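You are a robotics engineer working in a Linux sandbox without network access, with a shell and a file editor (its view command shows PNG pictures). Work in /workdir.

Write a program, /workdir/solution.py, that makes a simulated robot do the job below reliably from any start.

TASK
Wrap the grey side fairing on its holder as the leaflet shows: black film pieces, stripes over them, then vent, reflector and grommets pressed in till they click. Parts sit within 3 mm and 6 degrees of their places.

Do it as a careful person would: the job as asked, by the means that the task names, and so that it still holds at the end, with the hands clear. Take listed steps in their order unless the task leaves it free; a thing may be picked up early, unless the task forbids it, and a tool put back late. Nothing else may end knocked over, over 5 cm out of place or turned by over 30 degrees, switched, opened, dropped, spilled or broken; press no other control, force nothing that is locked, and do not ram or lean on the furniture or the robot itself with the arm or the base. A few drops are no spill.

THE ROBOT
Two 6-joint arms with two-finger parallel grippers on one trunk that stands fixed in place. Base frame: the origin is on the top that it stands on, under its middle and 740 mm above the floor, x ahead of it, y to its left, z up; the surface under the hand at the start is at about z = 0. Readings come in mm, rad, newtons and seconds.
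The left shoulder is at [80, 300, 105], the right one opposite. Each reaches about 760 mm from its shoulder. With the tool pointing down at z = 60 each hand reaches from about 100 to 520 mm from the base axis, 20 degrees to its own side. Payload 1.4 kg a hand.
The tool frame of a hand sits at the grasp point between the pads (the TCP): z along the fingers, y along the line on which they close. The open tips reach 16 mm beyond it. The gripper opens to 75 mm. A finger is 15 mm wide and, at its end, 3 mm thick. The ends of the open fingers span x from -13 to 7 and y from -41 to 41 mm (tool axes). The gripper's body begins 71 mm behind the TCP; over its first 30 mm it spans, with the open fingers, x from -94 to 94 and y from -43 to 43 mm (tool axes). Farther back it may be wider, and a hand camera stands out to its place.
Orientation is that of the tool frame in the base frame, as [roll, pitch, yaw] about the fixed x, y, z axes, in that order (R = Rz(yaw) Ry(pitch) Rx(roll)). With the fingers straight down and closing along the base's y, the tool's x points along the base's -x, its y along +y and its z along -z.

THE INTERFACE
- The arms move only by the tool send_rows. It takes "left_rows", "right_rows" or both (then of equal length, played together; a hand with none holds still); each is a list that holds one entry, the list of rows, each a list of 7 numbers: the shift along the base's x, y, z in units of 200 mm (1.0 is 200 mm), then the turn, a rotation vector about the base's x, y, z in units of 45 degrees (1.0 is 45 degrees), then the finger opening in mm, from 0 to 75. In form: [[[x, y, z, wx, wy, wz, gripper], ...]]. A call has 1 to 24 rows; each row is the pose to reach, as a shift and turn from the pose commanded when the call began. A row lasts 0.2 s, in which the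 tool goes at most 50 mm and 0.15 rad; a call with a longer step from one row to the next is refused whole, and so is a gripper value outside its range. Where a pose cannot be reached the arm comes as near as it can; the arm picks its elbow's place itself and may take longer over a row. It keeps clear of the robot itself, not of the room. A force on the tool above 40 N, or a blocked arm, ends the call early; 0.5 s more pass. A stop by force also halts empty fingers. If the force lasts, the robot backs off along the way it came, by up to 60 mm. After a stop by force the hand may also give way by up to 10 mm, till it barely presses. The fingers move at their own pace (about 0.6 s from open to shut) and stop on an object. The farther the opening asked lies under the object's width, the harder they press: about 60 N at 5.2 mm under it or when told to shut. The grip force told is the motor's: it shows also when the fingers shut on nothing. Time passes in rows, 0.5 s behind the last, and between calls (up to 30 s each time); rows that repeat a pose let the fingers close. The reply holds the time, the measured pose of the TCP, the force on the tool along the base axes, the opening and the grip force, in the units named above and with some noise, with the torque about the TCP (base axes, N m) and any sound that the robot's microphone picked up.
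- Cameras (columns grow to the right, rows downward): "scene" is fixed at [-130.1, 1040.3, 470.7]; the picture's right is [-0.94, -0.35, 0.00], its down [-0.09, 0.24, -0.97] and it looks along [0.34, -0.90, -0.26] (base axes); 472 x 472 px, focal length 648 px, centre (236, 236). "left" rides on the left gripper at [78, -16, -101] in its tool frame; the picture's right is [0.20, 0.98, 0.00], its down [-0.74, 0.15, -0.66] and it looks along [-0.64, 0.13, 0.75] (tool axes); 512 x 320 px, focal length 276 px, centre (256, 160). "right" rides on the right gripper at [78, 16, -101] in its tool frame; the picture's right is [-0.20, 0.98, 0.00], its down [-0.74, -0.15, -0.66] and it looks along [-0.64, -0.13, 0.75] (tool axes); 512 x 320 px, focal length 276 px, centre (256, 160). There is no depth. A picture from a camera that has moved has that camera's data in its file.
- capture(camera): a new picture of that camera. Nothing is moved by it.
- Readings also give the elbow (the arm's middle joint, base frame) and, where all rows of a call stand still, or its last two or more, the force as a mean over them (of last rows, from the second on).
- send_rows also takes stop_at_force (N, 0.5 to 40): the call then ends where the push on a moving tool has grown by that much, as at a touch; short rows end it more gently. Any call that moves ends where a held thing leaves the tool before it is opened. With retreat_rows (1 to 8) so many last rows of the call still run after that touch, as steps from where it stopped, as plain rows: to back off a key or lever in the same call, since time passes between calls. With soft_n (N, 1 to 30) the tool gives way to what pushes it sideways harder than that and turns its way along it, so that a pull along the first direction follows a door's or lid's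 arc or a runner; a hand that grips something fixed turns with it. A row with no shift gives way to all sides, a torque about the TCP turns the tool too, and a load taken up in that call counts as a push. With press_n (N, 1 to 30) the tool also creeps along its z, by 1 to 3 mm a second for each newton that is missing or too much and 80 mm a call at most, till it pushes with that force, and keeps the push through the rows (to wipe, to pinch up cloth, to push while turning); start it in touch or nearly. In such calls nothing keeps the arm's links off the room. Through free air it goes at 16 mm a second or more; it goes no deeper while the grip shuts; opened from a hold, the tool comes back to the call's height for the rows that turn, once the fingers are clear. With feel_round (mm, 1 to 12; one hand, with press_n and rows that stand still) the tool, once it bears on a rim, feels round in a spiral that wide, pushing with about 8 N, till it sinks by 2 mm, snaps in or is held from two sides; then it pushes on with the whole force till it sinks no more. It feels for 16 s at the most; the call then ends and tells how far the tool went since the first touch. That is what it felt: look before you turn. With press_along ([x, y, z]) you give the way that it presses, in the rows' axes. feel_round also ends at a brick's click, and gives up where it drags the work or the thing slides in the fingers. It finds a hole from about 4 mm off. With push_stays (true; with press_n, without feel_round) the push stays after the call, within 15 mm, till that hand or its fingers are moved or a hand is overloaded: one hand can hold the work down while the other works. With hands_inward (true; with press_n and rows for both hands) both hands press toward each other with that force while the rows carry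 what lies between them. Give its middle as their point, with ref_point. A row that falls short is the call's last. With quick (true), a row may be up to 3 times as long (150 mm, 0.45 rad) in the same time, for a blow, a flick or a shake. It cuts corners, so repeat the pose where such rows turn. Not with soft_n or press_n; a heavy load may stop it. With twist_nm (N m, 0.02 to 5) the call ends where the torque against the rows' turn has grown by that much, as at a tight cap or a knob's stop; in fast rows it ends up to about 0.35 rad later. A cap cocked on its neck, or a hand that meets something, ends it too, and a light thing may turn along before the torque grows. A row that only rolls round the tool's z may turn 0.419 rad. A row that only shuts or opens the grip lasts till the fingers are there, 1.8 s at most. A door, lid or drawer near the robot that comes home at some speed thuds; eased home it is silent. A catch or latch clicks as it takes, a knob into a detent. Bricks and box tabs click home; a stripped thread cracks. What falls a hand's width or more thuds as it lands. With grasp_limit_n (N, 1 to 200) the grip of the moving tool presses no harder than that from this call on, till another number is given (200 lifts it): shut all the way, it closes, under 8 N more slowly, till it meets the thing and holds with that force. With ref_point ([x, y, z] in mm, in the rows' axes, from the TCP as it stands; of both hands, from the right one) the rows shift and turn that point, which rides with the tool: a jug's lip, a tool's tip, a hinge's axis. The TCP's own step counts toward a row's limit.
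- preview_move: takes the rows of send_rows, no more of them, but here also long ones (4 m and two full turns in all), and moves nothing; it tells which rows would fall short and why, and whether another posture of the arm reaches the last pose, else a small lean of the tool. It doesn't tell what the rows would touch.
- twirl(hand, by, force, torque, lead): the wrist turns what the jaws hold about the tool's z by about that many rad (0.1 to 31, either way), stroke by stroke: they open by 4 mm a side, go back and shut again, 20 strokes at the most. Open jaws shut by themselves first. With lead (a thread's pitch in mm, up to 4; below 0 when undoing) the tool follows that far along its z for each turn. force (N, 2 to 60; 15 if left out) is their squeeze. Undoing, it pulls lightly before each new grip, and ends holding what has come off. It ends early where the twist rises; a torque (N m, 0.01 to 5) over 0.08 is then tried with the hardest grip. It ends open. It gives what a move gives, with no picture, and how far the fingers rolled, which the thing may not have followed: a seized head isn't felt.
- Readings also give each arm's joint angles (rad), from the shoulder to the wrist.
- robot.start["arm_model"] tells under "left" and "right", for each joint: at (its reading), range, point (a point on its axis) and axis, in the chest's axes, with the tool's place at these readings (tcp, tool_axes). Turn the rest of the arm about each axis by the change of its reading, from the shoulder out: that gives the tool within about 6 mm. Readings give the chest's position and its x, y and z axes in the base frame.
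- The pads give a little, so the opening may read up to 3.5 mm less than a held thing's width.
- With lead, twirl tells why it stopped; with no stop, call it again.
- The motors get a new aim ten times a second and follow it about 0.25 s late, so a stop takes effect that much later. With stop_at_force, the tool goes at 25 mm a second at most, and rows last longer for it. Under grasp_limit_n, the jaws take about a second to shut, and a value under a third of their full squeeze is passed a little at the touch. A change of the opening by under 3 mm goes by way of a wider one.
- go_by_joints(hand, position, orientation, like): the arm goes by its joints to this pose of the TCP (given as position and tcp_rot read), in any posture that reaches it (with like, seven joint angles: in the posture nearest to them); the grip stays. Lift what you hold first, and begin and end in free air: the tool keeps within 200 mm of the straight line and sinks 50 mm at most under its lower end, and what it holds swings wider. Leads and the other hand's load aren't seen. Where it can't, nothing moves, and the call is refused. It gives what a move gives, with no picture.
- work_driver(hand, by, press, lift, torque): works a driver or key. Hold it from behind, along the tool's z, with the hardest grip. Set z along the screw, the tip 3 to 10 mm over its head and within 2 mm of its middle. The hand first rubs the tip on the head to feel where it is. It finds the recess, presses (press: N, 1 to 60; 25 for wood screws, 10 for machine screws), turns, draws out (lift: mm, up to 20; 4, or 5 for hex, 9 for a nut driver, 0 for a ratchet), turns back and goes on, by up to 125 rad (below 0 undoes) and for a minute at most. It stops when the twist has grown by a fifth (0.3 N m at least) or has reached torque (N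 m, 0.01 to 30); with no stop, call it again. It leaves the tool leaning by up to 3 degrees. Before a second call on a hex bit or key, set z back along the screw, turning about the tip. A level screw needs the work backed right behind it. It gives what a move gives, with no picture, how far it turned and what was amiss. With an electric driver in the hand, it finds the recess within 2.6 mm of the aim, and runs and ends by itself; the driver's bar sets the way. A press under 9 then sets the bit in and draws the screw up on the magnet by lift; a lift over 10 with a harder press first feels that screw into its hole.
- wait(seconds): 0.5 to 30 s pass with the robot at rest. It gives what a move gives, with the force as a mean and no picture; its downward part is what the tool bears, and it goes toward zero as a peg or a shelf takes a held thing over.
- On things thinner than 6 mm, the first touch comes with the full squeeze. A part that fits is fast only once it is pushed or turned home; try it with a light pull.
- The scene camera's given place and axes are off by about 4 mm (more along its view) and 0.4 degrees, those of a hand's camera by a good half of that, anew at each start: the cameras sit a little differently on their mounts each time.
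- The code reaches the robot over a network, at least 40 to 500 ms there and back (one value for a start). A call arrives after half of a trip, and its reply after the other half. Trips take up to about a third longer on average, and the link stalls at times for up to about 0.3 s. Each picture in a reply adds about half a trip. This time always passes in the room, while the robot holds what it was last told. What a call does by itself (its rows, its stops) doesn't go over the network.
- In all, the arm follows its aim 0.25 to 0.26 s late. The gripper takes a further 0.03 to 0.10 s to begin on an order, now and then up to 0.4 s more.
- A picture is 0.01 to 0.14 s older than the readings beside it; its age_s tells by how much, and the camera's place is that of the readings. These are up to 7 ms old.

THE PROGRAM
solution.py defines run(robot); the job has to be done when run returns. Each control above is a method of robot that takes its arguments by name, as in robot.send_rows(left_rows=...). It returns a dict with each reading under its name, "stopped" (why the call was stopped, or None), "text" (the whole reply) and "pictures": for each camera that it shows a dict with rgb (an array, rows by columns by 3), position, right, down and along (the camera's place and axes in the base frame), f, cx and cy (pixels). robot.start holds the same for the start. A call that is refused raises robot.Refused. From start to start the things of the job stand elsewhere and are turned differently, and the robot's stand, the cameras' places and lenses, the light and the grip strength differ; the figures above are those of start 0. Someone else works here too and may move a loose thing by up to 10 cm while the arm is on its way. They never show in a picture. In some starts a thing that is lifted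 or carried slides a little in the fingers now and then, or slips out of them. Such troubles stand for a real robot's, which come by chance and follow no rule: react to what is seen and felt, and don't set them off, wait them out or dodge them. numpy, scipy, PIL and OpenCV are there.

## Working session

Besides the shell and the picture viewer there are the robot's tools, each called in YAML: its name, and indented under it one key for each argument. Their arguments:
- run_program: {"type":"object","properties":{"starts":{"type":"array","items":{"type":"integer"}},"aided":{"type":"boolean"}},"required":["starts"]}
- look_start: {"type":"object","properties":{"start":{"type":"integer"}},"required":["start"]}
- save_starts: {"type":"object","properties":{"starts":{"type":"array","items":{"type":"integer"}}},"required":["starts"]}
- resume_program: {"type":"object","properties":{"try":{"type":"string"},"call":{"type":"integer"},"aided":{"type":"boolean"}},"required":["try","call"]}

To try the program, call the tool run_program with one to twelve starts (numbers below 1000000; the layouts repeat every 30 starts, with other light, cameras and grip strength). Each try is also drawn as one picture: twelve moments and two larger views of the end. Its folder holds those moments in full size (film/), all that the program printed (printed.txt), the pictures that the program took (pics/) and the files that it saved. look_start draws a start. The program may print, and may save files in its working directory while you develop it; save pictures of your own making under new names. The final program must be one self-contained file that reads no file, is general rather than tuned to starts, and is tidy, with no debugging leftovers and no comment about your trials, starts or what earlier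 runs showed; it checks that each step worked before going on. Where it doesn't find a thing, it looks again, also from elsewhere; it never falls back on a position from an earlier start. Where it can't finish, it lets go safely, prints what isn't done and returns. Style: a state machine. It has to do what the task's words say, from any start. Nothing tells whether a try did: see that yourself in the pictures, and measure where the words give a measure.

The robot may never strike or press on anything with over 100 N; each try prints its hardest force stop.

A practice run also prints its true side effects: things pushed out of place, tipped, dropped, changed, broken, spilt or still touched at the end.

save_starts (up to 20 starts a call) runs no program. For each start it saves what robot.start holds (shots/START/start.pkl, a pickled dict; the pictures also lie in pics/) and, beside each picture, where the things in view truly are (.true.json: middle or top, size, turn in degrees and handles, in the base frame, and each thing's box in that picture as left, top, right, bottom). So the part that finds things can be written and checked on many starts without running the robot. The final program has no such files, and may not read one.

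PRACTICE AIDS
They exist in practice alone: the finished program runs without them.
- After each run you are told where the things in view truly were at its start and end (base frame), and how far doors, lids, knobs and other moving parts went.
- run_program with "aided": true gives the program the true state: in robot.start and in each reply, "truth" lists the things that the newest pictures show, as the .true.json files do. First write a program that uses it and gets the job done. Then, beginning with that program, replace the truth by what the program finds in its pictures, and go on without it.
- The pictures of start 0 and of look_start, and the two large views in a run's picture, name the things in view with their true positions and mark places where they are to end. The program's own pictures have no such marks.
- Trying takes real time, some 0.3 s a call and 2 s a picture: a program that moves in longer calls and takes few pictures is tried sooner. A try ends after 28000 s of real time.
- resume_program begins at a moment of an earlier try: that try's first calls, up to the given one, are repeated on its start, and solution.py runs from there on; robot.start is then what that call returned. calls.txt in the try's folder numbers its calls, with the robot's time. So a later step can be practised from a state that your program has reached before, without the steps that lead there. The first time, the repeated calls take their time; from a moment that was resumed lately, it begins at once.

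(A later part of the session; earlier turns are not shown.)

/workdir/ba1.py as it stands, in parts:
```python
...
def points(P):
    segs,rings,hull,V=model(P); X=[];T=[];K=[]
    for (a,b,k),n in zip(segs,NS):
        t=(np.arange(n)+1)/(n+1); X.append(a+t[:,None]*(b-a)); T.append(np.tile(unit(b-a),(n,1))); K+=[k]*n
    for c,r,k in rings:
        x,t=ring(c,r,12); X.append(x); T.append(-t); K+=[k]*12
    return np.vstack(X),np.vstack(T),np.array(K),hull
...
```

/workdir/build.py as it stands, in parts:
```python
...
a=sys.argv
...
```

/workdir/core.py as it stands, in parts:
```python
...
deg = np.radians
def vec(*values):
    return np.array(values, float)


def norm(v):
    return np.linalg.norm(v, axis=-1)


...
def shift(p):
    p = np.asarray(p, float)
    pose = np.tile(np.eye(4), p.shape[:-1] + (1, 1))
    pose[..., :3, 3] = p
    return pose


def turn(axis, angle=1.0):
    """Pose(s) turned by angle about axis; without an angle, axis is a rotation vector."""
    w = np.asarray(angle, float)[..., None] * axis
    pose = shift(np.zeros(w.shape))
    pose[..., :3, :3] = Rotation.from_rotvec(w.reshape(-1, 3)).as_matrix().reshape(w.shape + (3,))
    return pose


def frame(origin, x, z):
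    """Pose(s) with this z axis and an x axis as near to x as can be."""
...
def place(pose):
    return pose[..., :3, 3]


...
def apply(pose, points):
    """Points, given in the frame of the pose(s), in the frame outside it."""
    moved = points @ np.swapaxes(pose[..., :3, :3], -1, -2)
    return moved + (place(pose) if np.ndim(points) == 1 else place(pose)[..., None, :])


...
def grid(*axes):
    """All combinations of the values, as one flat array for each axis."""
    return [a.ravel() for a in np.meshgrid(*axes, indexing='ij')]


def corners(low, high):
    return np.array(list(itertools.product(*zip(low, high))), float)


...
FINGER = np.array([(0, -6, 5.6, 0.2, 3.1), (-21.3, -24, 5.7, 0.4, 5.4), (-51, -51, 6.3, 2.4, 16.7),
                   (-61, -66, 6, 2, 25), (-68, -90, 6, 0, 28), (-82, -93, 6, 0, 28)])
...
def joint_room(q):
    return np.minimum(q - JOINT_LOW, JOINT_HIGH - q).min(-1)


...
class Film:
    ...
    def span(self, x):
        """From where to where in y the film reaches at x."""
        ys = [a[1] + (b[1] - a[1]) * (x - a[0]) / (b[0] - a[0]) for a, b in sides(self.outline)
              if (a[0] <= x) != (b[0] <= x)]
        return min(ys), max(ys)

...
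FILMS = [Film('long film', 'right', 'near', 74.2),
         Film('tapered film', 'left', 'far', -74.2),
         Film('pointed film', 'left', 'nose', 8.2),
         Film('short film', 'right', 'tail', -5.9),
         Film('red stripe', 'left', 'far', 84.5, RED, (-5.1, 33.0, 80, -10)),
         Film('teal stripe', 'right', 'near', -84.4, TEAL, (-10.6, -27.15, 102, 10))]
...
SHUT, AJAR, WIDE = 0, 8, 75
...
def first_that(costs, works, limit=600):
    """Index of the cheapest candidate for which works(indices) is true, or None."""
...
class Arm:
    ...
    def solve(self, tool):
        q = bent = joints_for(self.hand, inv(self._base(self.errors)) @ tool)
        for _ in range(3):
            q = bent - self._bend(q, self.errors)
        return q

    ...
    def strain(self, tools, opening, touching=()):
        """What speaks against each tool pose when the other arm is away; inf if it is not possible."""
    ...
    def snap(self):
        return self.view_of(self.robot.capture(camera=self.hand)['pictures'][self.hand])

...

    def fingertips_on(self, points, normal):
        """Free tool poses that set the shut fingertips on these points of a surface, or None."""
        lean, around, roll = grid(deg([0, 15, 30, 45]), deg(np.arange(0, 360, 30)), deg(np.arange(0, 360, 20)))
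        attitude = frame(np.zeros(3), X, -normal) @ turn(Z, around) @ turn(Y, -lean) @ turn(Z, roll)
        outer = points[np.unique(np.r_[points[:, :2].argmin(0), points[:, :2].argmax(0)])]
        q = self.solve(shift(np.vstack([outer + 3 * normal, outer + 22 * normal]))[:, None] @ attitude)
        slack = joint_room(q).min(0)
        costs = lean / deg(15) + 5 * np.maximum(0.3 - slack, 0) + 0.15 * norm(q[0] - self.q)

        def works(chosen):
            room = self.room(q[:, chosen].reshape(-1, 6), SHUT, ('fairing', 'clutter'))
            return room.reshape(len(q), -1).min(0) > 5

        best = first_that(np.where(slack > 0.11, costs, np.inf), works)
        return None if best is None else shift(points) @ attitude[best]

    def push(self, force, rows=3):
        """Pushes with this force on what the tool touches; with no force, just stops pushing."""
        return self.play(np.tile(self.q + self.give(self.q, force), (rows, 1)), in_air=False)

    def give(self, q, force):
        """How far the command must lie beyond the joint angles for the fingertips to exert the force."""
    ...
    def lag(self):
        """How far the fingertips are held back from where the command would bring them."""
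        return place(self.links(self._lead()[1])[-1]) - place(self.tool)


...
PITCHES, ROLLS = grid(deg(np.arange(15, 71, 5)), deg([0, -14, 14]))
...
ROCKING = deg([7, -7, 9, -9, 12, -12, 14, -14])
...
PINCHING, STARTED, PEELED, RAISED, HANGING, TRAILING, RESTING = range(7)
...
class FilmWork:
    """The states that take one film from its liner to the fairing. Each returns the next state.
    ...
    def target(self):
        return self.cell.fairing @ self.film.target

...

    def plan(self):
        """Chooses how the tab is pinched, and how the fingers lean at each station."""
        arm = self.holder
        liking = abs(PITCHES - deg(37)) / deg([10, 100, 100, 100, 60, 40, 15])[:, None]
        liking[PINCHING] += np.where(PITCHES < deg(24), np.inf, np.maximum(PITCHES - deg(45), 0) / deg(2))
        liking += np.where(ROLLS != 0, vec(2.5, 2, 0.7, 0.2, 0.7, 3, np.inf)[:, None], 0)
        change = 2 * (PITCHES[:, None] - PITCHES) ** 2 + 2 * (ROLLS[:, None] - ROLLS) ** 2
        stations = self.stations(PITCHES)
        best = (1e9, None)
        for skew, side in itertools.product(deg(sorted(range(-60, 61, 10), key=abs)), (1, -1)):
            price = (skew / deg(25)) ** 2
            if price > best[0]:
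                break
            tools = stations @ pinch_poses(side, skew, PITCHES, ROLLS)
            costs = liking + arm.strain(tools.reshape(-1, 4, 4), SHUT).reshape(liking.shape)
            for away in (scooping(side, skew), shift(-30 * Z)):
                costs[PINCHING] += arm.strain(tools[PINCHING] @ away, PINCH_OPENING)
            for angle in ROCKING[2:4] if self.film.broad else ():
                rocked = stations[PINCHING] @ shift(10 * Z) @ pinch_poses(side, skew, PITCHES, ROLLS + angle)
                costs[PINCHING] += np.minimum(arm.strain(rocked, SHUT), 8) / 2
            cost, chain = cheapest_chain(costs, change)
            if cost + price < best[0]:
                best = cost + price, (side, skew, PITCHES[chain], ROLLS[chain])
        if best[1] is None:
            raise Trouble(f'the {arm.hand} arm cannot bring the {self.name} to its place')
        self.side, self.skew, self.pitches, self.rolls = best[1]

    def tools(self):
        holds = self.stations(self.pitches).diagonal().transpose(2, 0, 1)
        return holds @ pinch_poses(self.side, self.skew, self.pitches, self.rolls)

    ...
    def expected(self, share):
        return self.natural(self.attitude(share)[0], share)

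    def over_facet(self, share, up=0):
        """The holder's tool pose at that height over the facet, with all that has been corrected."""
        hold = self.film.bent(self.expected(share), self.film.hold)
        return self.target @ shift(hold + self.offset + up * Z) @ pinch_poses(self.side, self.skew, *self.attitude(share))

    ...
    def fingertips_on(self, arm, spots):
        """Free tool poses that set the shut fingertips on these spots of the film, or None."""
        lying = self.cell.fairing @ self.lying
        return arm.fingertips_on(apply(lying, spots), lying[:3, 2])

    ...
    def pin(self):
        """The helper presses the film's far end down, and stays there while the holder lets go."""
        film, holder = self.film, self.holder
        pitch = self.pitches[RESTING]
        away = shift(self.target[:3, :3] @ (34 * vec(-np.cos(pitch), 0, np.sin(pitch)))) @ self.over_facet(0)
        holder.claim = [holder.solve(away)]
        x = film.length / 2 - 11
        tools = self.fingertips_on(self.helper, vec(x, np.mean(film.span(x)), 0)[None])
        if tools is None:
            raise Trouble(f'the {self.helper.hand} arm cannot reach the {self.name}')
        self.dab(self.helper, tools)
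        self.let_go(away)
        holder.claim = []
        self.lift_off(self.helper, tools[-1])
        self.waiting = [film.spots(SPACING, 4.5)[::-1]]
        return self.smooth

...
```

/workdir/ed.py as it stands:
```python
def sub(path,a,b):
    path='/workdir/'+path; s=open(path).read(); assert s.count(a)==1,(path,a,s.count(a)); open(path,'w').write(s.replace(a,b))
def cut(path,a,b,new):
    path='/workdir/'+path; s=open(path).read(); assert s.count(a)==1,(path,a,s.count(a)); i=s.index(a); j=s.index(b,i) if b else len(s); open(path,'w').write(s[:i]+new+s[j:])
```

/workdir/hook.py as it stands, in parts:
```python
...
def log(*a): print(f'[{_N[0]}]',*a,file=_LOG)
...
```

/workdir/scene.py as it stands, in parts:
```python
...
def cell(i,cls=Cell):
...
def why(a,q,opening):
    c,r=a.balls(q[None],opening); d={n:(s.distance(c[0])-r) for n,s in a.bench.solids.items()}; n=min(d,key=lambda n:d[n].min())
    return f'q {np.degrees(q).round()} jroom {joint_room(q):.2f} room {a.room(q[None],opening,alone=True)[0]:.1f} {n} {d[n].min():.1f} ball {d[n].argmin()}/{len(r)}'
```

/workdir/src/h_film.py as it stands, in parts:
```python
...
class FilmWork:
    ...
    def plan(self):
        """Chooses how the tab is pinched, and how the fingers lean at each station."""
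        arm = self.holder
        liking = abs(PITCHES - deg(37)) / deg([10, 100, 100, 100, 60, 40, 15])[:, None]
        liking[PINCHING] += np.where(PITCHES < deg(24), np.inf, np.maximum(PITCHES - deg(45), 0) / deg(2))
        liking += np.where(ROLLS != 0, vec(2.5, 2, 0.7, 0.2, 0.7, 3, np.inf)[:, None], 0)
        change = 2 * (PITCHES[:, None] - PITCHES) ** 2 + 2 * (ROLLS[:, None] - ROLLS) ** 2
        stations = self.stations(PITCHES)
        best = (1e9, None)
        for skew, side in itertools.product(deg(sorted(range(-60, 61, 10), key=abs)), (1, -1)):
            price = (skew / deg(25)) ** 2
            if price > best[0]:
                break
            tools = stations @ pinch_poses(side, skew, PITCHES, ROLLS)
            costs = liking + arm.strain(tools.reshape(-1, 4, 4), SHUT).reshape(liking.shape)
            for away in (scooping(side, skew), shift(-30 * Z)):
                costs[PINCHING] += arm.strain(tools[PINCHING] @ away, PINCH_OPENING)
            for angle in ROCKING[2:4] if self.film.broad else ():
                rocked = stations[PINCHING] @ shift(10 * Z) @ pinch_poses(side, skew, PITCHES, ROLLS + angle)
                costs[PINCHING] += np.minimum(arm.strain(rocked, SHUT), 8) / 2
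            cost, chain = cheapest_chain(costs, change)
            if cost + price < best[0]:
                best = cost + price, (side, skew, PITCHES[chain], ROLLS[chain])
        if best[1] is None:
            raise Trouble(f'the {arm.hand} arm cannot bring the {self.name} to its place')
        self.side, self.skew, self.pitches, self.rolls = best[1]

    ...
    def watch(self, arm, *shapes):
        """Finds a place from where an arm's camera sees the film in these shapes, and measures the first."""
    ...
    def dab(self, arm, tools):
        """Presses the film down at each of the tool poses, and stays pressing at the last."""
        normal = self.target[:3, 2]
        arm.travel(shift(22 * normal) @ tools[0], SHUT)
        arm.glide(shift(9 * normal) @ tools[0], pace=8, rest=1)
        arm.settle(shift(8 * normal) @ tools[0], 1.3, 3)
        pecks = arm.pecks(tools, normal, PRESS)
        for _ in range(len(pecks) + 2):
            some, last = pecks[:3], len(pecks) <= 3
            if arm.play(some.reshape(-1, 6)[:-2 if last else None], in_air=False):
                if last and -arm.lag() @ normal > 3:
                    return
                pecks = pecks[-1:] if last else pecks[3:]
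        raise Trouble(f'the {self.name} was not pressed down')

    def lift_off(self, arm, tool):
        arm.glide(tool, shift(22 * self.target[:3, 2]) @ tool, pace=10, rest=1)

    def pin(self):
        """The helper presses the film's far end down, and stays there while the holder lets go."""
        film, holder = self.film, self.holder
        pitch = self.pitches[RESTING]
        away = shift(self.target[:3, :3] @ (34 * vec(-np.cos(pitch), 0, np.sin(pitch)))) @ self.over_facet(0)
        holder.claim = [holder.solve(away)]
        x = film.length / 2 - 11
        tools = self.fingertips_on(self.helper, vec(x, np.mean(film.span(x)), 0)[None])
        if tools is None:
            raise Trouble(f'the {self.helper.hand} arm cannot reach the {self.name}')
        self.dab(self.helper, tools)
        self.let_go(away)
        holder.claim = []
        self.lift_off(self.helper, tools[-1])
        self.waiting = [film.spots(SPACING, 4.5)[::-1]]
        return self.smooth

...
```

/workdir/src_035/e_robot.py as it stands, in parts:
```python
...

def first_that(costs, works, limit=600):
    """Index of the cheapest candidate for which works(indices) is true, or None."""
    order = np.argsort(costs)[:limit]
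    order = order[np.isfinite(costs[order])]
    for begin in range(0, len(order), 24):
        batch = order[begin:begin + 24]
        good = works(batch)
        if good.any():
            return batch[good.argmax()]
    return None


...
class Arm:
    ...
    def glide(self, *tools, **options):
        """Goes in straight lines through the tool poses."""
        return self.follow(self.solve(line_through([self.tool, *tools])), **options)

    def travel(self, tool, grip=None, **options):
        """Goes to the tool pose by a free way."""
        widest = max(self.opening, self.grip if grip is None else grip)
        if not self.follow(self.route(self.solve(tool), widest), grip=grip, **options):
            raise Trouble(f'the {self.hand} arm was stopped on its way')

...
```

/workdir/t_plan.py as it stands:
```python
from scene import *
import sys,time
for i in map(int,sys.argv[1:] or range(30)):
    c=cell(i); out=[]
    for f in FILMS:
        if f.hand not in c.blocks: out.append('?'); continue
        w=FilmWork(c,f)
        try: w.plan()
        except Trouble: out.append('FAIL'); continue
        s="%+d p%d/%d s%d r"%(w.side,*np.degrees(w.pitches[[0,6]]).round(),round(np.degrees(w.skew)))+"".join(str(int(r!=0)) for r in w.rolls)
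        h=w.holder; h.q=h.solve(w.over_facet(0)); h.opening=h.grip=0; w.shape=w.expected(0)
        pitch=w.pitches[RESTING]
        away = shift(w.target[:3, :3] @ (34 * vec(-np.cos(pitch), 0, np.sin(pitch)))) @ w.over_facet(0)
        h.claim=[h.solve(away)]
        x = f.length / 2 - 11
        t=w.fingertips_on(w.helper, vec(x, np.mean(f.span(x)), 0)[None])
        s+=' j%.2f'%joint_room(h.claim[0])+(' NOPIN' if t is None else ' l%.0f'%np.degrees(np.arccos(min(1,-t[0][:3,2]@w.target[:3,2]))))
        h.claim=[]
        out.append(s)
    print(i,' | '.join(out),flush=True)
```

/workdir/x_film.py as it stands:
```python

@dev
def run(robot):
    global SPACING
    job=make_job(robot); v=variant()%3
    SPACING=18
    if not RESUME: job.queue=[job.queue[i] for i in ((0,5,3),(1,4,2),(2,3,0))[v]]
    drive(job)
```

```bash
cd /workdir && python3 - <<'E'
from ed import *
cut('src/e_robot.py',"    def fingertips_on(self, points, normal):","    def push(self",'''    def fingertips_on(self, points, normal):
        """Free tool poses that set the shut fingertips on these points of a surface, or None."""
        lean, around, roll = grid(deg([0, 15, 30, 45, 58]), deg(np.arange(0, 360, 30)), deg(np.arange(0, 360, 20)))
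        attitude = frame(np.zeros(3), X, -normal) @ turn(Z, around) @ turn(Y, -lean) @ turn(Z, roll)
        tip, shaft = (apply(attitude, corners((x0, -y, z), (x1, y, z))) for z, x0, x1, _, y in FINGER[:2])
        bearing = np.exp(-tip @ normal / 0.5)
        attitude = shift(-np.einsum('nk,nkc->nc', bearing, tip) / bearing.sum(1)[:, None]) @ attitude
        outer = points[np.unique(np.r_[points[:, :2].argmin(0), points[:, :2].argmax(0)])]
        q = self.solve(shift(np.vstack([outer + 3 * normal, outer + 22 * normal]))[:, None] @ attitude)
        slack = joint_room(q).min(0)
        costs = lean / deg(15) + 5 * np.maximum(0.3 - slack, 0) + 0.15 * norm(q[0] - self.q)
        tip_first = (shaft @ normal).min(1) > (tip @ normal).min(1) + 5

        def works(chosen):
            room = self.room(q[:, chosen].reshape(-1, 6), SHUT, ('fairing', 'clutter'))
            return room.reshape(len(q), -1).min(0) > 5

        best = first_that(np.where((slack > 0.11) & tip_first, costs, np.inf), works)
        return None if best is None else shift(points) @ attitude[best]

''')
sub('src/h_film.py',"""            for angle in ROCKING[2:4]""","""            costs[RESTING] += arm.strain(self.drawn_back(tools[RESTING], PITCHES), AJAR)
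            for angle in ROCKING[2:4]""")
sub('src/h_film.py',"""    def plan(self):
""",'''    def drawn_back(self, tools, pitches):
        """Where the holder goes when it has let go: back along the tab."""
        return shift(apply(turn(Y, pitches), -26 * X) @ self.target[:3, :3].T) @ tools

    def plan(self):
''')
sub('src/h_film.py',"""        pitch = self.pitches[RESTING]
        away = shift(self.target[:3, :3] @ (34 * vec(-np.cos(pitch), 0, np.sin(pitch)))) @ self.over_facet(0)
""","""        away = self.drawn_back(self.over_facet(0), self.pitches[RESTING])
""")
sub('t_plan.py',"away = shift(w.target[:3, :3] @ (34 * vec(-np.cos(pitch), 0, np.sin(pitch)))) @ w.over_facet(0)","away=w.drawn_back(w.over_facet(0),pitch)")
E
python3 build.py && python3 -c "
from core import *
print(apply(turn(Y,0.5),-26*X))" && python3 t_plan.py 0 5 6 7 9 13 14 20 24 25 26
```

```text
[-22.81714661   0.          12.465064  ]
0 +1 p35/60 s10 r0000000 j0.14 l15 | +1 p50/20 s-20 r0000000 j0.23 l15 | -1 p50/50 s-30 r1000000 j0.52 l30 | +1 p35/55 s0 r0000000 j0.12 NOPIN | -1 p45/40 s-10 r0000000 j0.58 l15 | +1 p40/70 s-10 r1000000 j0.58 l45
5 +1 p35/35 s0 r0000000 j0.61 l0 | +1 p35/35 s20 r0000000 j0.16 l15 | -1 p40/50 s0 r0000000 j0.69 l30 | +1 p35/60 s10 r0000000 j0.28 NOPIN | -1 p40/35 s0 r0000000 j0.58 l15 | +1 p35/35 s-10 r0000000 j0.41 l0
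6 +1 p35/35 s0 r0000000 j0.66 l0 | -1 p35/35 s0 r0000000 j0.50 l15 | -1 p35/45 s10 r0000000 j0.62 l30 | +1 p35/60 s-10 r0000000 j0.77 NOPIN | -1 p35/35 s0 r0000000 j0.55 l15 | +1 p35/35 s0 r0000000 j0.58 l0
7 +1 p35/60 s0 r0000000 j0.20 l15 | +1 p35/35 s10 r0000000 j0.30 l15 | +1 p35/40 s10 r0000000 j0.18 l15 | +1 p35/40 s-30 r0000000 j0.22 l58 | +1 p35/35 s0 r0000000 j0.26 l15 | +1 p35/30 s-10 r0000000 j0.20 l15
9 +1 p35/35 s20 r0000000 j0.75 l0 | +1 p35/15 s30 r0000000 j0.19 l15 | -1 p40/60 s-10 r0000000 j0.26 l45 | +1 p35/60 s0 r0000000 j0.83 NOPIN | -1 p40/35 s10 r0000000 j0.60 l15 | +1 p35/35 s0 r0000000 j0.67 l0
13 +1 p35/35 s0 r0000000 j0.67 l0 | -1 p35/35 s0 r0000000 j0.32 l15 | -1 p35/55 s10 r0000000 j0.74 l30 | +1 p35/60 s-10 r0000000 j0.75 NOPIN | -1 p35/35 s0 r0000000 j0.53 l15 | +1 p35/35 s0 r0000000 j0.60 l0
14 +1 p35/35 s0 r0000000 j0.66 l0 | -1 p35/35 s0 r0000000 j0.50 l15 | -1 p35/50 s0 r0000000 j0.64 l30 | +1 p35/60 s-10 r0000000 j0.77 NOPIN | -1 p35/35 s0 r0000000 j0.55 l15 | +1 p35/35 s0 r0000000 j0.58 l0
20 +1 p35/50 s0 r0000000 j0.41 l15 | +1 p35/35 s10 r0000000 j0.23 l15 | +1 p35/40 s20 r0000000 j0.16 l15 | +1 p35/60 s10 r0000000 j0.17 NOPIN | +1 p35/35 s0 r0000000 j0.17 l15 | +1 p35/55 s-20 r0000000 j0.38 l30
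24 +1 p35/35 s0 r0000000 j0.44 l0 | +1 p35/35 s10 r0000000 j0.14 l15 | +1 p35/40 s20 r0000000 j0.13 l30 | +1 p35/55 s0 r0000000 j0.29 NOPIN | -1 p35/35 s0 r0000000 j0.62 l15 | +1 p35/40 s-10 r0000000 j0.52 l15
25 +1 p35/35 s0 r0000000 j0.66 l0 | +1 p40/25 s20 r0000000 j0.18 l15 | -1 p45/40 s-20 r1000000 j0.24 l30 | +1 p35/40 s-20 r0000000 j0.42 l30 | -1 p55/35 s0 r0000000 j0.55 l15 | +1 p35/35 s-10 r0000000 j0.39 l0
26 +1 p35/35 s0 r0000000 j0.67 l0 | +1 p35/25 s30 r0000000 j0.18 l15 | -1 p40/50 s10 r0000000 j0.64 l30 | +1 p35/55 s0 r0000000 j0.68 NOPIN | -1 p40/35 s0 r0000000 j0.53 l15 | +1 p35/35 s-10 r0000000 j0.42 l0
```

```bash
cd /workdir && cat > t_pin.py <<'E'
from scene import *
import sys
f=FILMS[3]
for i in map(int,sys.argv[1:]):
    c=cell(i); w=FilmWork(c,f); h=w.holder; out=[]
    for side in (1,-1):
      for skew in (-30,-15,0,15):
        row=''
        for p in (30,35,40,45,50,55,60):
            w.side,w.skew,w.pitches,w.rolls=side,deg(skew),np.full(7,deg(p)),np.zeros(7)
            t=w.over_facet(0); st=h.strain(np.array([t,w.drawn_back(t,deg(p))]),AJAR).sum()
            if not np.isfinite(st): row+='   --  '; continue
            h.q=h.solve(t); h.opening=h.grip=0; w.shape=w.expected(0); h.claim=[h.solve(w.drawn_back(t,deg(p)))]
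            x=f.length/2-11; tt=w.fingertips_on(w.helper, vec(x, np.mean(f.span(x)), 0)[None]); h.claim=[]
            row+=' %3.1f/%s'%(st,'XX' if tt is None else '%2.0f'%np.degrees(np.arccos(min(1,-tt[0][:3,2]@w.target[:3,2]))))
        print(i,'%+d %3d'%(side,skew),row)
E
python3 t_pin.py 0 6 20
```

```text
0 +1 -30    --     --     --     --     --     --     --  
0 +1 -15    --     --     --     --     --     --     --  
0 +1   0    --     --     --     --     --   0.3/XX 0.0/XX
0 +1  15    --     --     --     --     --     --     --  
0 -1 -30    --     --     --     --     --     --     --  
0 -1 -15    --     --     --     --     --     --     --  
0 -1   0    --     --     --     --     --     --     --  
0 -1  15    --     --     --     --     --     --     --  
6 +1 -30    --     --   0.0/30 0.0/30 0.0/45 0.0/58 0.0/XX
6 +1 -15    --     --     --     --     --   0.0/58 0.0/XX
6 +1   0    --     --     --     --     --     --   0.2/XX
6 +1  15    --     --     --     --     --     --     --  
6 -1 -30    --     --     --     --     --     --     --  
6 -1 -15    --     --     --     --     --     --     --  
6 -1   0    --     --     --     --     --     --     --  
6 -1  15    --     --     --     --     --     --     --  
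20 +1 -30    --     --     --     --     --     --     --  
20 +1 -15    --     --     --     --     --     --     --  
20 +1   0    --     --     --     --     --     --   0.2/XX
20 +1  15    --     --     --     --     --     --   0.6/XX
20 -1 -30    --     --     --     --     --     --     --  
20 -1 -15    --     --     --     --     --     --     --  
20 -1   0    --     --     --     --     --     --     --  
20 -1  15    --     --     --     --     --     --     --  
```

```bash
cd /workdir && cat > t_pin2.py <<'E'
from scene import *
import sys
f=FILMS[3]
for i in map(int,sys.argv[1:]):
    c=cell(i); w=FilmWork(c,f); h=w.holder; out=[]
    print(i,place(c.fairing),place(c.blocks['right']))
    for side,skew,p in ((1,-30,40),(1,-30,50),(1,-15,45),(1,0,45),(1,0,55),(1,15,45),(1,30,45),(-1,0,45),(-1,-30,45),(-1,30,45)):
            w.side,w.skew,w.pitches,w.rolls=side,deg(skew),np.full(7,deg(p)),np.zeros(7)
            print(side,skew,p,why(h,h.solve(w.over_facet(0)),8))
E
python3 t_pin2.py 0 20 7 6; python3 - <<'E'
from scene import *
import collections
print(collections.Counter(tuple(place(cell(i).fairing)[:2].round(-1)) for i in range(30)))
E
```

```text
0 [ 268. -191.    0.] [ 399. -511.    0.]
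1 -30 40 q [-46.  10. 140.  62. -65. -47.] jroom 0.40 room -36.5 clutter 7.0 ball 162/168
1 -30 50 q [-43.  -4. 143.  54. -59. -34.] jroom 0.50 room -38.4 right block 7.7 ball 153/168
1 -15 45 q [-38.  13. 129.  70. -55. -46.] jroom 0.32 room -10.6 right block -10.6 ball 9/168
1 0 45 q [-31.  23. 118.  80. -48. -50.] jroom 0.14 room -21.9 right block -21.9 ball 9/168
1 0 55 q [-27.  14. 120.  74. -43. -39.] jroom 0.24 room 14.0 fairing 15.6 ball 20/168
1 15 45 q [-24.  33. 107.  90. -41. -53.] jroom -0.03 room -inf right block -37.9 ball 9/168
1 30 45 q [-17.  42.  98.  99. -35. -55.] jroom -0.19 room -inf right block -58.5 ball 9/168
-1 0 45 q [-43.  13. 135.  82. -39. 118.] jroom 0.00 room -inf right block -0.7 ball 165/168
-1 -30 45 q [-58.  -2. 158.  65. -56. 118.] jroom -0.01 room -inf clutter -5.6 ball 155/168
-1 30 45 q [-29.  30. 113.  98. -24. 118.] jroom -0.18 room -inf right block -38.8 ball 9/168
20 [ 268. -141.    0.] [ 421. -438.    0.]
1 -30 40 q [-34.  -6. 153.  38. -69. -18.] jroom 0.34 room -46.1 clutter 7.0 ball 162/168
1 -30 50 q [-30. -20. 154.  36. -60.  -8.] jroom 0.36 room -40.8 fairing 12.0 ball 20/168
1 -15 45 q [-27.   3. 139.  55. -60. -28.] jroom 0.49 room -19.1 right block 5.5 ball 153/168
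1 0 45 q [-21.  17. 126.  69. -54. -37.] jroom 0.32 room -12.6 right block -12.6 ball 9/168
1 0 55 q [-17.   8. 127.  64. -47. -25.] jroom 0.42 room -5.1 right block -5.1 ball 153/168
1 15 45 q [-15.  28. 113.  82. -48. -44.] jroom 0.10 room -32.8 right block -32.8 ball 9/168
1 30 45 q [ -9.  39. 102.  94. -42. -49.] jroom -0.10 room -inf right block -55.9 ball 9/168
-1 0 45 q [-31.   5. 143.  74. -48. 129.] jroom -0.20 room -inf right block -0.7 ball 165/168
-1 -30 45 q [-38. -30. 169.  51. -64. 154.] jroom -0.62 room -inf clutter -5.6 ball 155/168
-1 30 45 q [-20.  26. 119.  94. -33. 124.] jroom -0.10 room -inf right block -37.1 ball 9/168
7 [ 318. -241.    0.] [ 452. -542.    0.]
1 -30 40 q [-46.  22. 122.  66. -65. -46.] jroom 0.38 room 7.0 clutter 7.0 ball 162/168
1 -30 50 q [-43.  11. 127.  56. -59. -35.] jroom 0.50 room 12.0 fairing 12.0 ball 20/168
1 -15 45 q [-39.  27. 110.  77. -54. -49.] jroom 0.19 room -13.6 right block -13.6 ball 153/168
1 0 45 q [-34.  36.  97.  90. -46. -53.] jroom -0.04 room -inf right block -23.9 ball 9/168
1 0 55 q [-31.  28. 101.  82. -41. -43.] jroom 0.10 room -1.8 right block -1.8 ball 153/168
1 15 45 q [-28.  46.  85. 101. -38. -56.] jroom -0.24 room -inf right block -39.6 ball 9/168
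1 30 45 q [-22.  55.  73. 112. -31. -57.] jroom -0.41 room -inf right block -59.5 ball 9/168
-1 0 45 q [-44.  26. 117.  88. -39. 118.] jroom 0.00 room -inf right block -0.7 ball 165/168
-1 -30 45 q [-53.   9. 143.  62. -58. 125.] jroom -0.12 room -inf clutter -5.6 ball 155/168
-1 30 45 q [-32.  43.  92. 108. -21. 117.] jroom -0.35 room -inf right block -39.2 ball 9/168
6 [318. -41.   0.] [ 441. -331.    0.]
1 -30 40 q [  1.  -9. 166. -31. -51.  48.] jroom 0.16 room 7.0 clutter 7.0 ball 162/168
1 -30 50 q [  6. -18. 160. -11. -41.  41.] jroom 0.26 room 12.0 fairing 12.0 ball 20/168
1 -15 45 q [  1.  -2. 147.   6. -56.  26.] jroom 0.50 room -12.8 right block -12.8 ball 153/168
1 0 45 q [  2.  13. 127.  36. -60.   4.] jroom 0.49 room -25.0 right block -25.0 ball 153/168
1 0 55 q [  6.   9. 125.  39. -50.   9.] jroom 0.67 room -5.9 right block -5.9 ball 156/168
1 15 45 q [  4.  29. 107.  65. -59. -17.] jroom 0.39 room -11.4 right block -11.4 ball 9/168
1 30 45 q [  8.  45.  88.  89. -54. -32.] jroom -0.03 room -inf right block -45.9 ball 9/168
-1 0 45 q [   3.   -6.  147.   33.  -60. -174.] jroom -0.98 room -inf right block -0.7 ball 165/168
-1 -30 45 q [  24.  -32.  180.  -29.  -29. -121.] jroom -0.09 room -inf clutter -5.6 ball 155/168
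-1 30 45 q [  2.  29. 111.  87. -50. 141.] jroom -0.41 room -inf right block -28.2 ball 9/168
Counter({(np.float64(320.0), np.float64(-40.0)): 10, (np.float64(320.0), np.float64(-90.0)): 6, (np.float64(320.0), np.float64(10.0)): 4, (np.float64(320.0), np.float64(-140.0)): 4, (np.float64(320.0), np.float64(60.0)): 3, (np.float64(270.0), np.float64(-190.0)): 1, (np.float64(320.0), np.float64(-240.0)): 1, (np.float64(270.0), np.float64(-140.0)): 1})
```

```bash
cd /workdir && cat > t_pin3.py <<'E'
from scene import *
import sys
f=FILMS[3]
for i,skew,p in ((0,0,55),(0,5,55),(20,0,60),(20,10,60),(6,-10,60),(24,0,55),(9,0,60)):
    c=cell(i); w=FilmWork(c,f); h=w.holder; a=w.helper
    w.side,w.skew,w.pitches,w.rolls=1,deg(skew),np.full(7,deg(p)),np.zeros(7)
    t=w.over_facet(0); h.q=h.solve(t); h.opening=h.grip=0; w.shape=w.expected(0); h.claim=[h.solve(w.drawn_back(t,deg(p)))]
    T=w.target; normal=T[:3,2]
    for back in (11,6):
        pt=apply(T,vec(f.length/2-back,0,0))
        lean, around, roll = grid(deg([0, 15, 30, 45, 58,68]), deg(np.arange(0, 360, 15)), deg(np.arange(0, 360, 15)))
        att=frame(np.zeros(3), X, -normal) @ turn(Z, around) @ turn(Y, -lean) @ turn(Z, roll)
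        q=a.solve(shift(pt+4*normal)@att); ok=joint_room(q)>0.05
        r=np.full(len(q),-99.); r[ok]=a.room(q[ok],SHUT,('fairing','clutter'))
        ra=np.full(len(q),-99.); ra[ok]=a.room(q[ok],SHUT,('fairing','clutter'),alone=True)
        print(i,skew,p,back,[ '%d: %.0f(%.0f j%.2f)'%(l,r[m].max(),ra[m][r[m].argmax()],joint_room(q[m][r[m].argmax()])) for l in (15,30,45,58,68) for m in [np.isclose(lean,deg(l))]])
print(f.outline, f.hold, np.degrees(np.arccos(f.target[2,2])))
E
python3 t_pin3.py
```

```text
0 0 55 11 ['15: -99(-99 j-0.42)', '30: -99(-99 j-0.51)', '45: 4(19 j0.16)', '58: 14(19 j0.17)', '68: 14(14 j0.24)']
0 0 55 6 ['15: -99(-99 j-0.42)', '30: -6(23 j0.14)', '45: 8(21 j0.16)', '58: 18(18 j0.17)', '68: 18(20 j0.42)']
0 5 55 11 ['15: -99(-99 j-0.42)', '30: -99(-99 j-0.51)', '45: 0(20 j0.17)', '58: 10(19 j0.17)', '68: 14(14 j0.24)']
0 5 55 6 ['15: -99(-99 j-0.42)', '30: -6(-2 j0.07)', '45: 5(21 j0.17)', '58: 15(18 j0.17)', '68: 17(17 j0.24)']
20 0 60 11 ['15: -99(-99 j-0.44)', '30: -14(-14 j0.19)', '45: -0(6 j0.13)', '58: 10(11 j0.17)', '68: 18(18 j0.12)']
20 0 60 6 ['15: -99(-99 j-0.45)', '30: -10(22 j0.22)', '45: 4(21 j0.21)', '58: 14(20 j0.21)', '68: 19(21 j0.29)']
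20 10 60 11 ['15: -99(-99 j-0.44)', '30: -11(-8 j0.17)', '45: 3(6 j0.13)', '58: 10(19 j0.13)', '68: 15(18 j0.12)']
20 10 60 6 ['15: -99(-99 j-0.45)', '30: -9(-9 j0.17)', '45: 6(10 j0.12)', '58: 13(20 j0.12)', '68: 17(17 j0.12)']
6 -10 60 11 ['15: -27(23 j0.13)', '30: -7(21 j0.12)', '45: 12(19 j0.17)', '58: 18(19 j0.18)', '68: 20(20 j0.27)']
6 -10 60 6 ['15: -23(23 j0.20)', '30: -4(23 j0.13)', '45: 17(21 j0.18)', '58: 20(20 j0.19)', '68: 21(21 j0.28)']
24 0 55 11 ['15: -99(-99 j-0.44)', '30: -10(21 j0.19)', '45: 5(13 j0.05)', '58: 19(19 j0.07)', '68: 20(20 j0.19)']
24 0 55 6 ['15: -99(-99 j-0.45)', '30: -5(22 j0.26)', '45: 10(17 j0.06)', '58: 20(20 j0.08)', '68: 21(21 j0.20)']
9 0 60 11 ['15: -26(22 j0.24)', '30: -8(21 j0.35)', '45: 12(19 j0.09)', '58: 17(19 j0.10)', '68: 18(20 j0.34)']
9 0 60 6 ['15: -24(23 j0.22)', '30: -3(22 j0.33)', '45: 16(21 j0.10)', '58: 20(20 j0.11)', '68: 21(21 j0.33)']
[[ 30.68  16.36   0.  ]
 [ -0.71  40.44   0.  ]
 [-30.68  25.55   0.  ]
 [-20.37 -38.26   0.  ]
 [ -3.32 -40.44   0.  ]
 [ 30.68 -15.84   0.  ]] [-17.23  18.25   0.  ] 15.088881881345632
```

```bash
cd /workdir && python3 - <<'E'
from ed import *
sub('src/e_robot.py',"deg(np.arange(0, 360, 30)), deg(np.arange(0, 360, 20)))\n        attitude = frame","*[deg(np.arange(0, 360, 15))] * 2)\n        attitude = frame")
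sub('src/e_robot.py',"costs, np.inf), works)\n        return None if best is None else shift(points)","costs, np.inf), works, len(costs))\n        return None if best is None else shift(points)")
sub('src/h_film.py',"x = film.length / 2 - 11","x = film.length / 2 - 9")
sub('t_plan.py',"/ 2 - 11","/ 2 - 9")
E
python3 build.py && time python3 t_plan.py 0 5 6 7 9 13 14 20 24 26
```

```text
0 +1 p35/60 s10 r0000000 j0.14 l15 | +1 p50/20 s-20 r0000000 j0.23 l15 | -1 p50/50 s-30 r1000000 j0.52 l30 | +1 p35/55 s0 r0000000 j0.12 NOPIN | -1 p45/40 s-10 r0000000 j0.58 l15 | +1 p40/70 s-10 r1000000 j0.58 l45
5 +1 p35/35 s0 r0000000 j0.61 l0 | +1 p35/35 s20 r0000000 j0.16 l15 | -1 p40/50 s0 r0000000 j0.69 l30 | +1 p35/60 s10 r0000000 j0.28 NOPIN | -1 p40/35 s0 r0000000 j0.58 l15 | +1 p35/35 s-10 r0000000 j0.41 l0
6 +1 p35/35 s0 r0000000 j0.66 l0 | -1 p35/35 s0 r0000000 j0.50 l15 | -1 p35/45 s10 r0000000 j0.62 l30 | +1 p35/60 s-10 r0000000 j0.77 NOPIN | -1 p35/35 s0 r0000000 j0.55 l15 | +1 p35/35 s0 r0000000 j0.58 l0
7 +1 p35/60 s0 r0000000 j0.20 l15 | +1 p35/35 s10 r0000000 j0.30 l15 | +1 p35/40 s10 r0000000 j0.18 l15 | +1 p35/40 s-30 r0000000 j0.22 l58 | +1 p35/35 s0 r0000000 j0.26 l15 | +1 p35/30 s-10 r0000000 j0.20 l15
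9 +1 p35/35 s20 r0000000 j0.75 l0 | +1 p35/15 s30 r0000000 j0.19 l15 | -1 p40/60 s-10 r0000000 j0.26 l45 | +1 p35/60 s0 r0000000 j0.83 NOPIN | -1 p40/35 s10 r0000000 j0.60 l15 | +1 p35/35 s0 r0000000 j0.67 l0
13 +1 p35/35 s0 r0000000 j0.67 l0 | -1 p35/35 s0 r0000000 j0.32 l15 | -1 p35/55 s10 r0000000 j0.74 l30 | +1 p35/60 s-10 r0000000 j0.75 NOPIN | -1 p35/35 s0 r0000000 j0.53 l15 | +1 p35/35 s0 r0000000 j0.60 l0
14 +1 p35/35 s0 r0000000 j0.66 l0 | -1 p35/35 s0 r0000000 j0.50 l15 | -1 p35/50 s0 r0000000 j0.64 l30 | +1 p35/60 s-10 r0000000 j0.77 NOPIN | -1 p35/35 s0 r0000000 j0.55 l15 | +1 p35/35 s0 r0000000 j0.58 l0
20 +1 p35/50 s0 r0000000 j0.41 l15 | +1 p35/35 s10 r0000000 j0.23 l15 | +1 p35/40 s20 r0000000 j0.16 l15 | +1 p35/60 s10 r0000000 j0.17 NOPIN | +1 p35/35 s0 r0000000 j0.17 l15 | +1 p35/55 s-20 r0000000 j0.38 l30
24 +1 p35/35 s0 r0000000 j0.44 l0 | +1 p35/35 s10 r0000000 j0.14 l15 | +1 p35/40 s20 r0000000 j0.13 l15 | +1 p35/55 s0 r0000000 j0.29 l58 | -1 p35/35 s0 r0000000 j0.62 l15 | +1 p35/40 s-10 r0000000 j0.52 l15
26 +1 p35/35 s0 r0000000 j0.67 l0 | +1 p35/25 s30 r0000000 j0.18 l15 | -1 p40/50 s10 r0000000 j0.64 l30 | +1 p35/55 s0 r0000000 j0.68 l58 | -1 p40/35 s0 r0000000 j0.53 l15 | +1 p35/35 s-10 r0000000 j0.42 l0
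real	1m37.169s
user	1m25.604s
sys	0m1.429s
```

```bash
cd /workdir && python3 - <<'E'
from ed import *
sub('src/e_robot.py',"""        q = self.solve(shift(np.vstack([outer + 3 * normal, outer + 22 * normal]))[:, None] @ attitude)
""","""        touching = shift(outer + 3 * normal)[:, None] @ attitude
        q = self.solve(np.concatenate([touching, hovering(touching, normal)]))
""")
sub('src/e_robot.py',"def first_that(",'''def hovering(tool, normal):
    """From where the fingertips come down on a surface, and where they go afterwards."""
    return shift(9 * normal) @ tool @ shift(-15 * Z)


def first_that(''')
sub('src/h_film.py',"arm.travel(shift(22 * normal) @ tools[0], SHUT)","arm.travel(hovering(tools[0], normal), SHUT)")
sub('src/h_film.py',"arm.glide(tool, shift(22 * self.target[:3, 2]) @ tool, pace=10, rest=1)","""normal = self.target[:3, 2]
        arm.glide(tool, shift(6 * normal) @ tool, hovering(tool, normal), pace=10, rest=1)""")
E
python3 build.py && cat > t_pin4.py <<'E'
from scene import *
import sys,time
f=FILMS[3]
for i in map(int,sys.argv[1:]):
    c=cell(i); w=FilmWork(c,f); w.plan(); h=w.holder; a=w.helper
    t=w.over_facet(0); h.q=h.solve(t); h.opening=h.grip=0; w.shape=w.expected(0); h.claim=[h.solve(w.drawn_back(t,w.pitches[-1]))]
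    x=f.length/2-9; t0=time.time(); tt=w.fingertips_on(w.helper, vec(x, np.mean(f.span(x)), 0)[None])
    print(i,np.degrees(w.pitches[-1]),np.degrees(w.skew),None if tt is None else (np.degrees(np.arccos(min(1,-tt[0][:3,2]@w.target[:3,2]))).round(),a.room(a.solve(tt),SHUT,('fairing','clutter'))),time.time()-t0)
E
python3 t_pin4.py 0 5 6 9 13 14 20
```

```text
0 55.0 0.0 (np.float64(58.0), array([7.94])) 0.2013530731201172
5 59.99999999999999 10.0 (np.float64(58.0), array([5.82])) 0.44527125358581543
6 59.99999999999999 -10.0 (np.float64(58.0), array([9.29])) 0.501596212387085
9 59.99999999999999 0.0 (np.float64(58.0), array([8.54])) 0.3217935562133789
13 59.99999999999999 -10.0 (np.float64(58.0), array([9.29])) 0.25279688835144043
14 59.99999999999999 -10.0 (np.float64(58.0), array([9.29])) 0.22960877418518066
20 59.99999999999999 10.0 (np.float64(58.0), array([7.2])) 0.20612382888793945
```

```bash
cd /workdir && python3 - <<'E'
from ed import *
sub('src/h_film.py',"deg([10, 100, 100, 100, 60, 40, 15])[:, None]","deg([10, 100, 100, 100, 60, 40, min(self.film.free / 6, 15)])[:, None]")
E
cat >> hook.py <<'E'
watch(FilmWork,'rock_loose',lambda r,s,t: log('rock_loose',r,'lag %.1f'%norm(s.holder.lag())))
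def _letgo(s,away,f=FilmWork.let_go):
    s.holder.snap(); f(s,away); log('let_go lag',s.holder.lag()@s.target[:3,:3],'helper',s.helper.lag()@s.target[:3,:3]); s.holder.snap()
FilmWork.let_go=_letgo
def _pinch(s,f=FilmWork.pinch):
    r=f(s); s.holder.snap(); return r
_pinch.__name__='pinch'; FilmWork.pinch=_pinch
E
python3 build.py dev x_film.py && rm -rf cnt/* && cat mx.py | head -40
```

```text
"""mx.py [-c cols] [-s scale] [-z x,y,w,h] run:call ... -> v/m.png"""
import sys,argparse,numpy as np
from sh import rec
from shots import sheet,gam
a=argparse.ArgumentParser(); a.add_argument('sel',nargs='*'); a.add_argument('-c',type=int,default=3); a.add_argument('-s',type=float,default=1); a.add_argument('-g',type=float,default=0.6); a.add_argument('-z',default=None); a=a.parse_args()
ims,names=[],[]; C={}
for s in a.sel:
    run,calls=s.split(':'); R=C.setdefault(run,None) or rec(run); C[run]=R
    for c in calls.split(','):
        for i in (range(int(c.split('-')[0]),int(c.split('-')[1])+1) if '-' in c else [int(c)]):
            if i in R and R[i][0]=='capture':
                im=gam(next(iter(R[i][2]['pictures'].values()))['rgb'],a.g)[::-1,::-1]
                if a.z: x,y,w,h=map(int,a.z.split(',')); im=im[y:y+h,x:x+w]
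                ims.append(np.ascontiguousarray(im)); names.append(f'{run.split("start")[-1]}:{i}')
sheet(ims,names,a.c,a.s)
```

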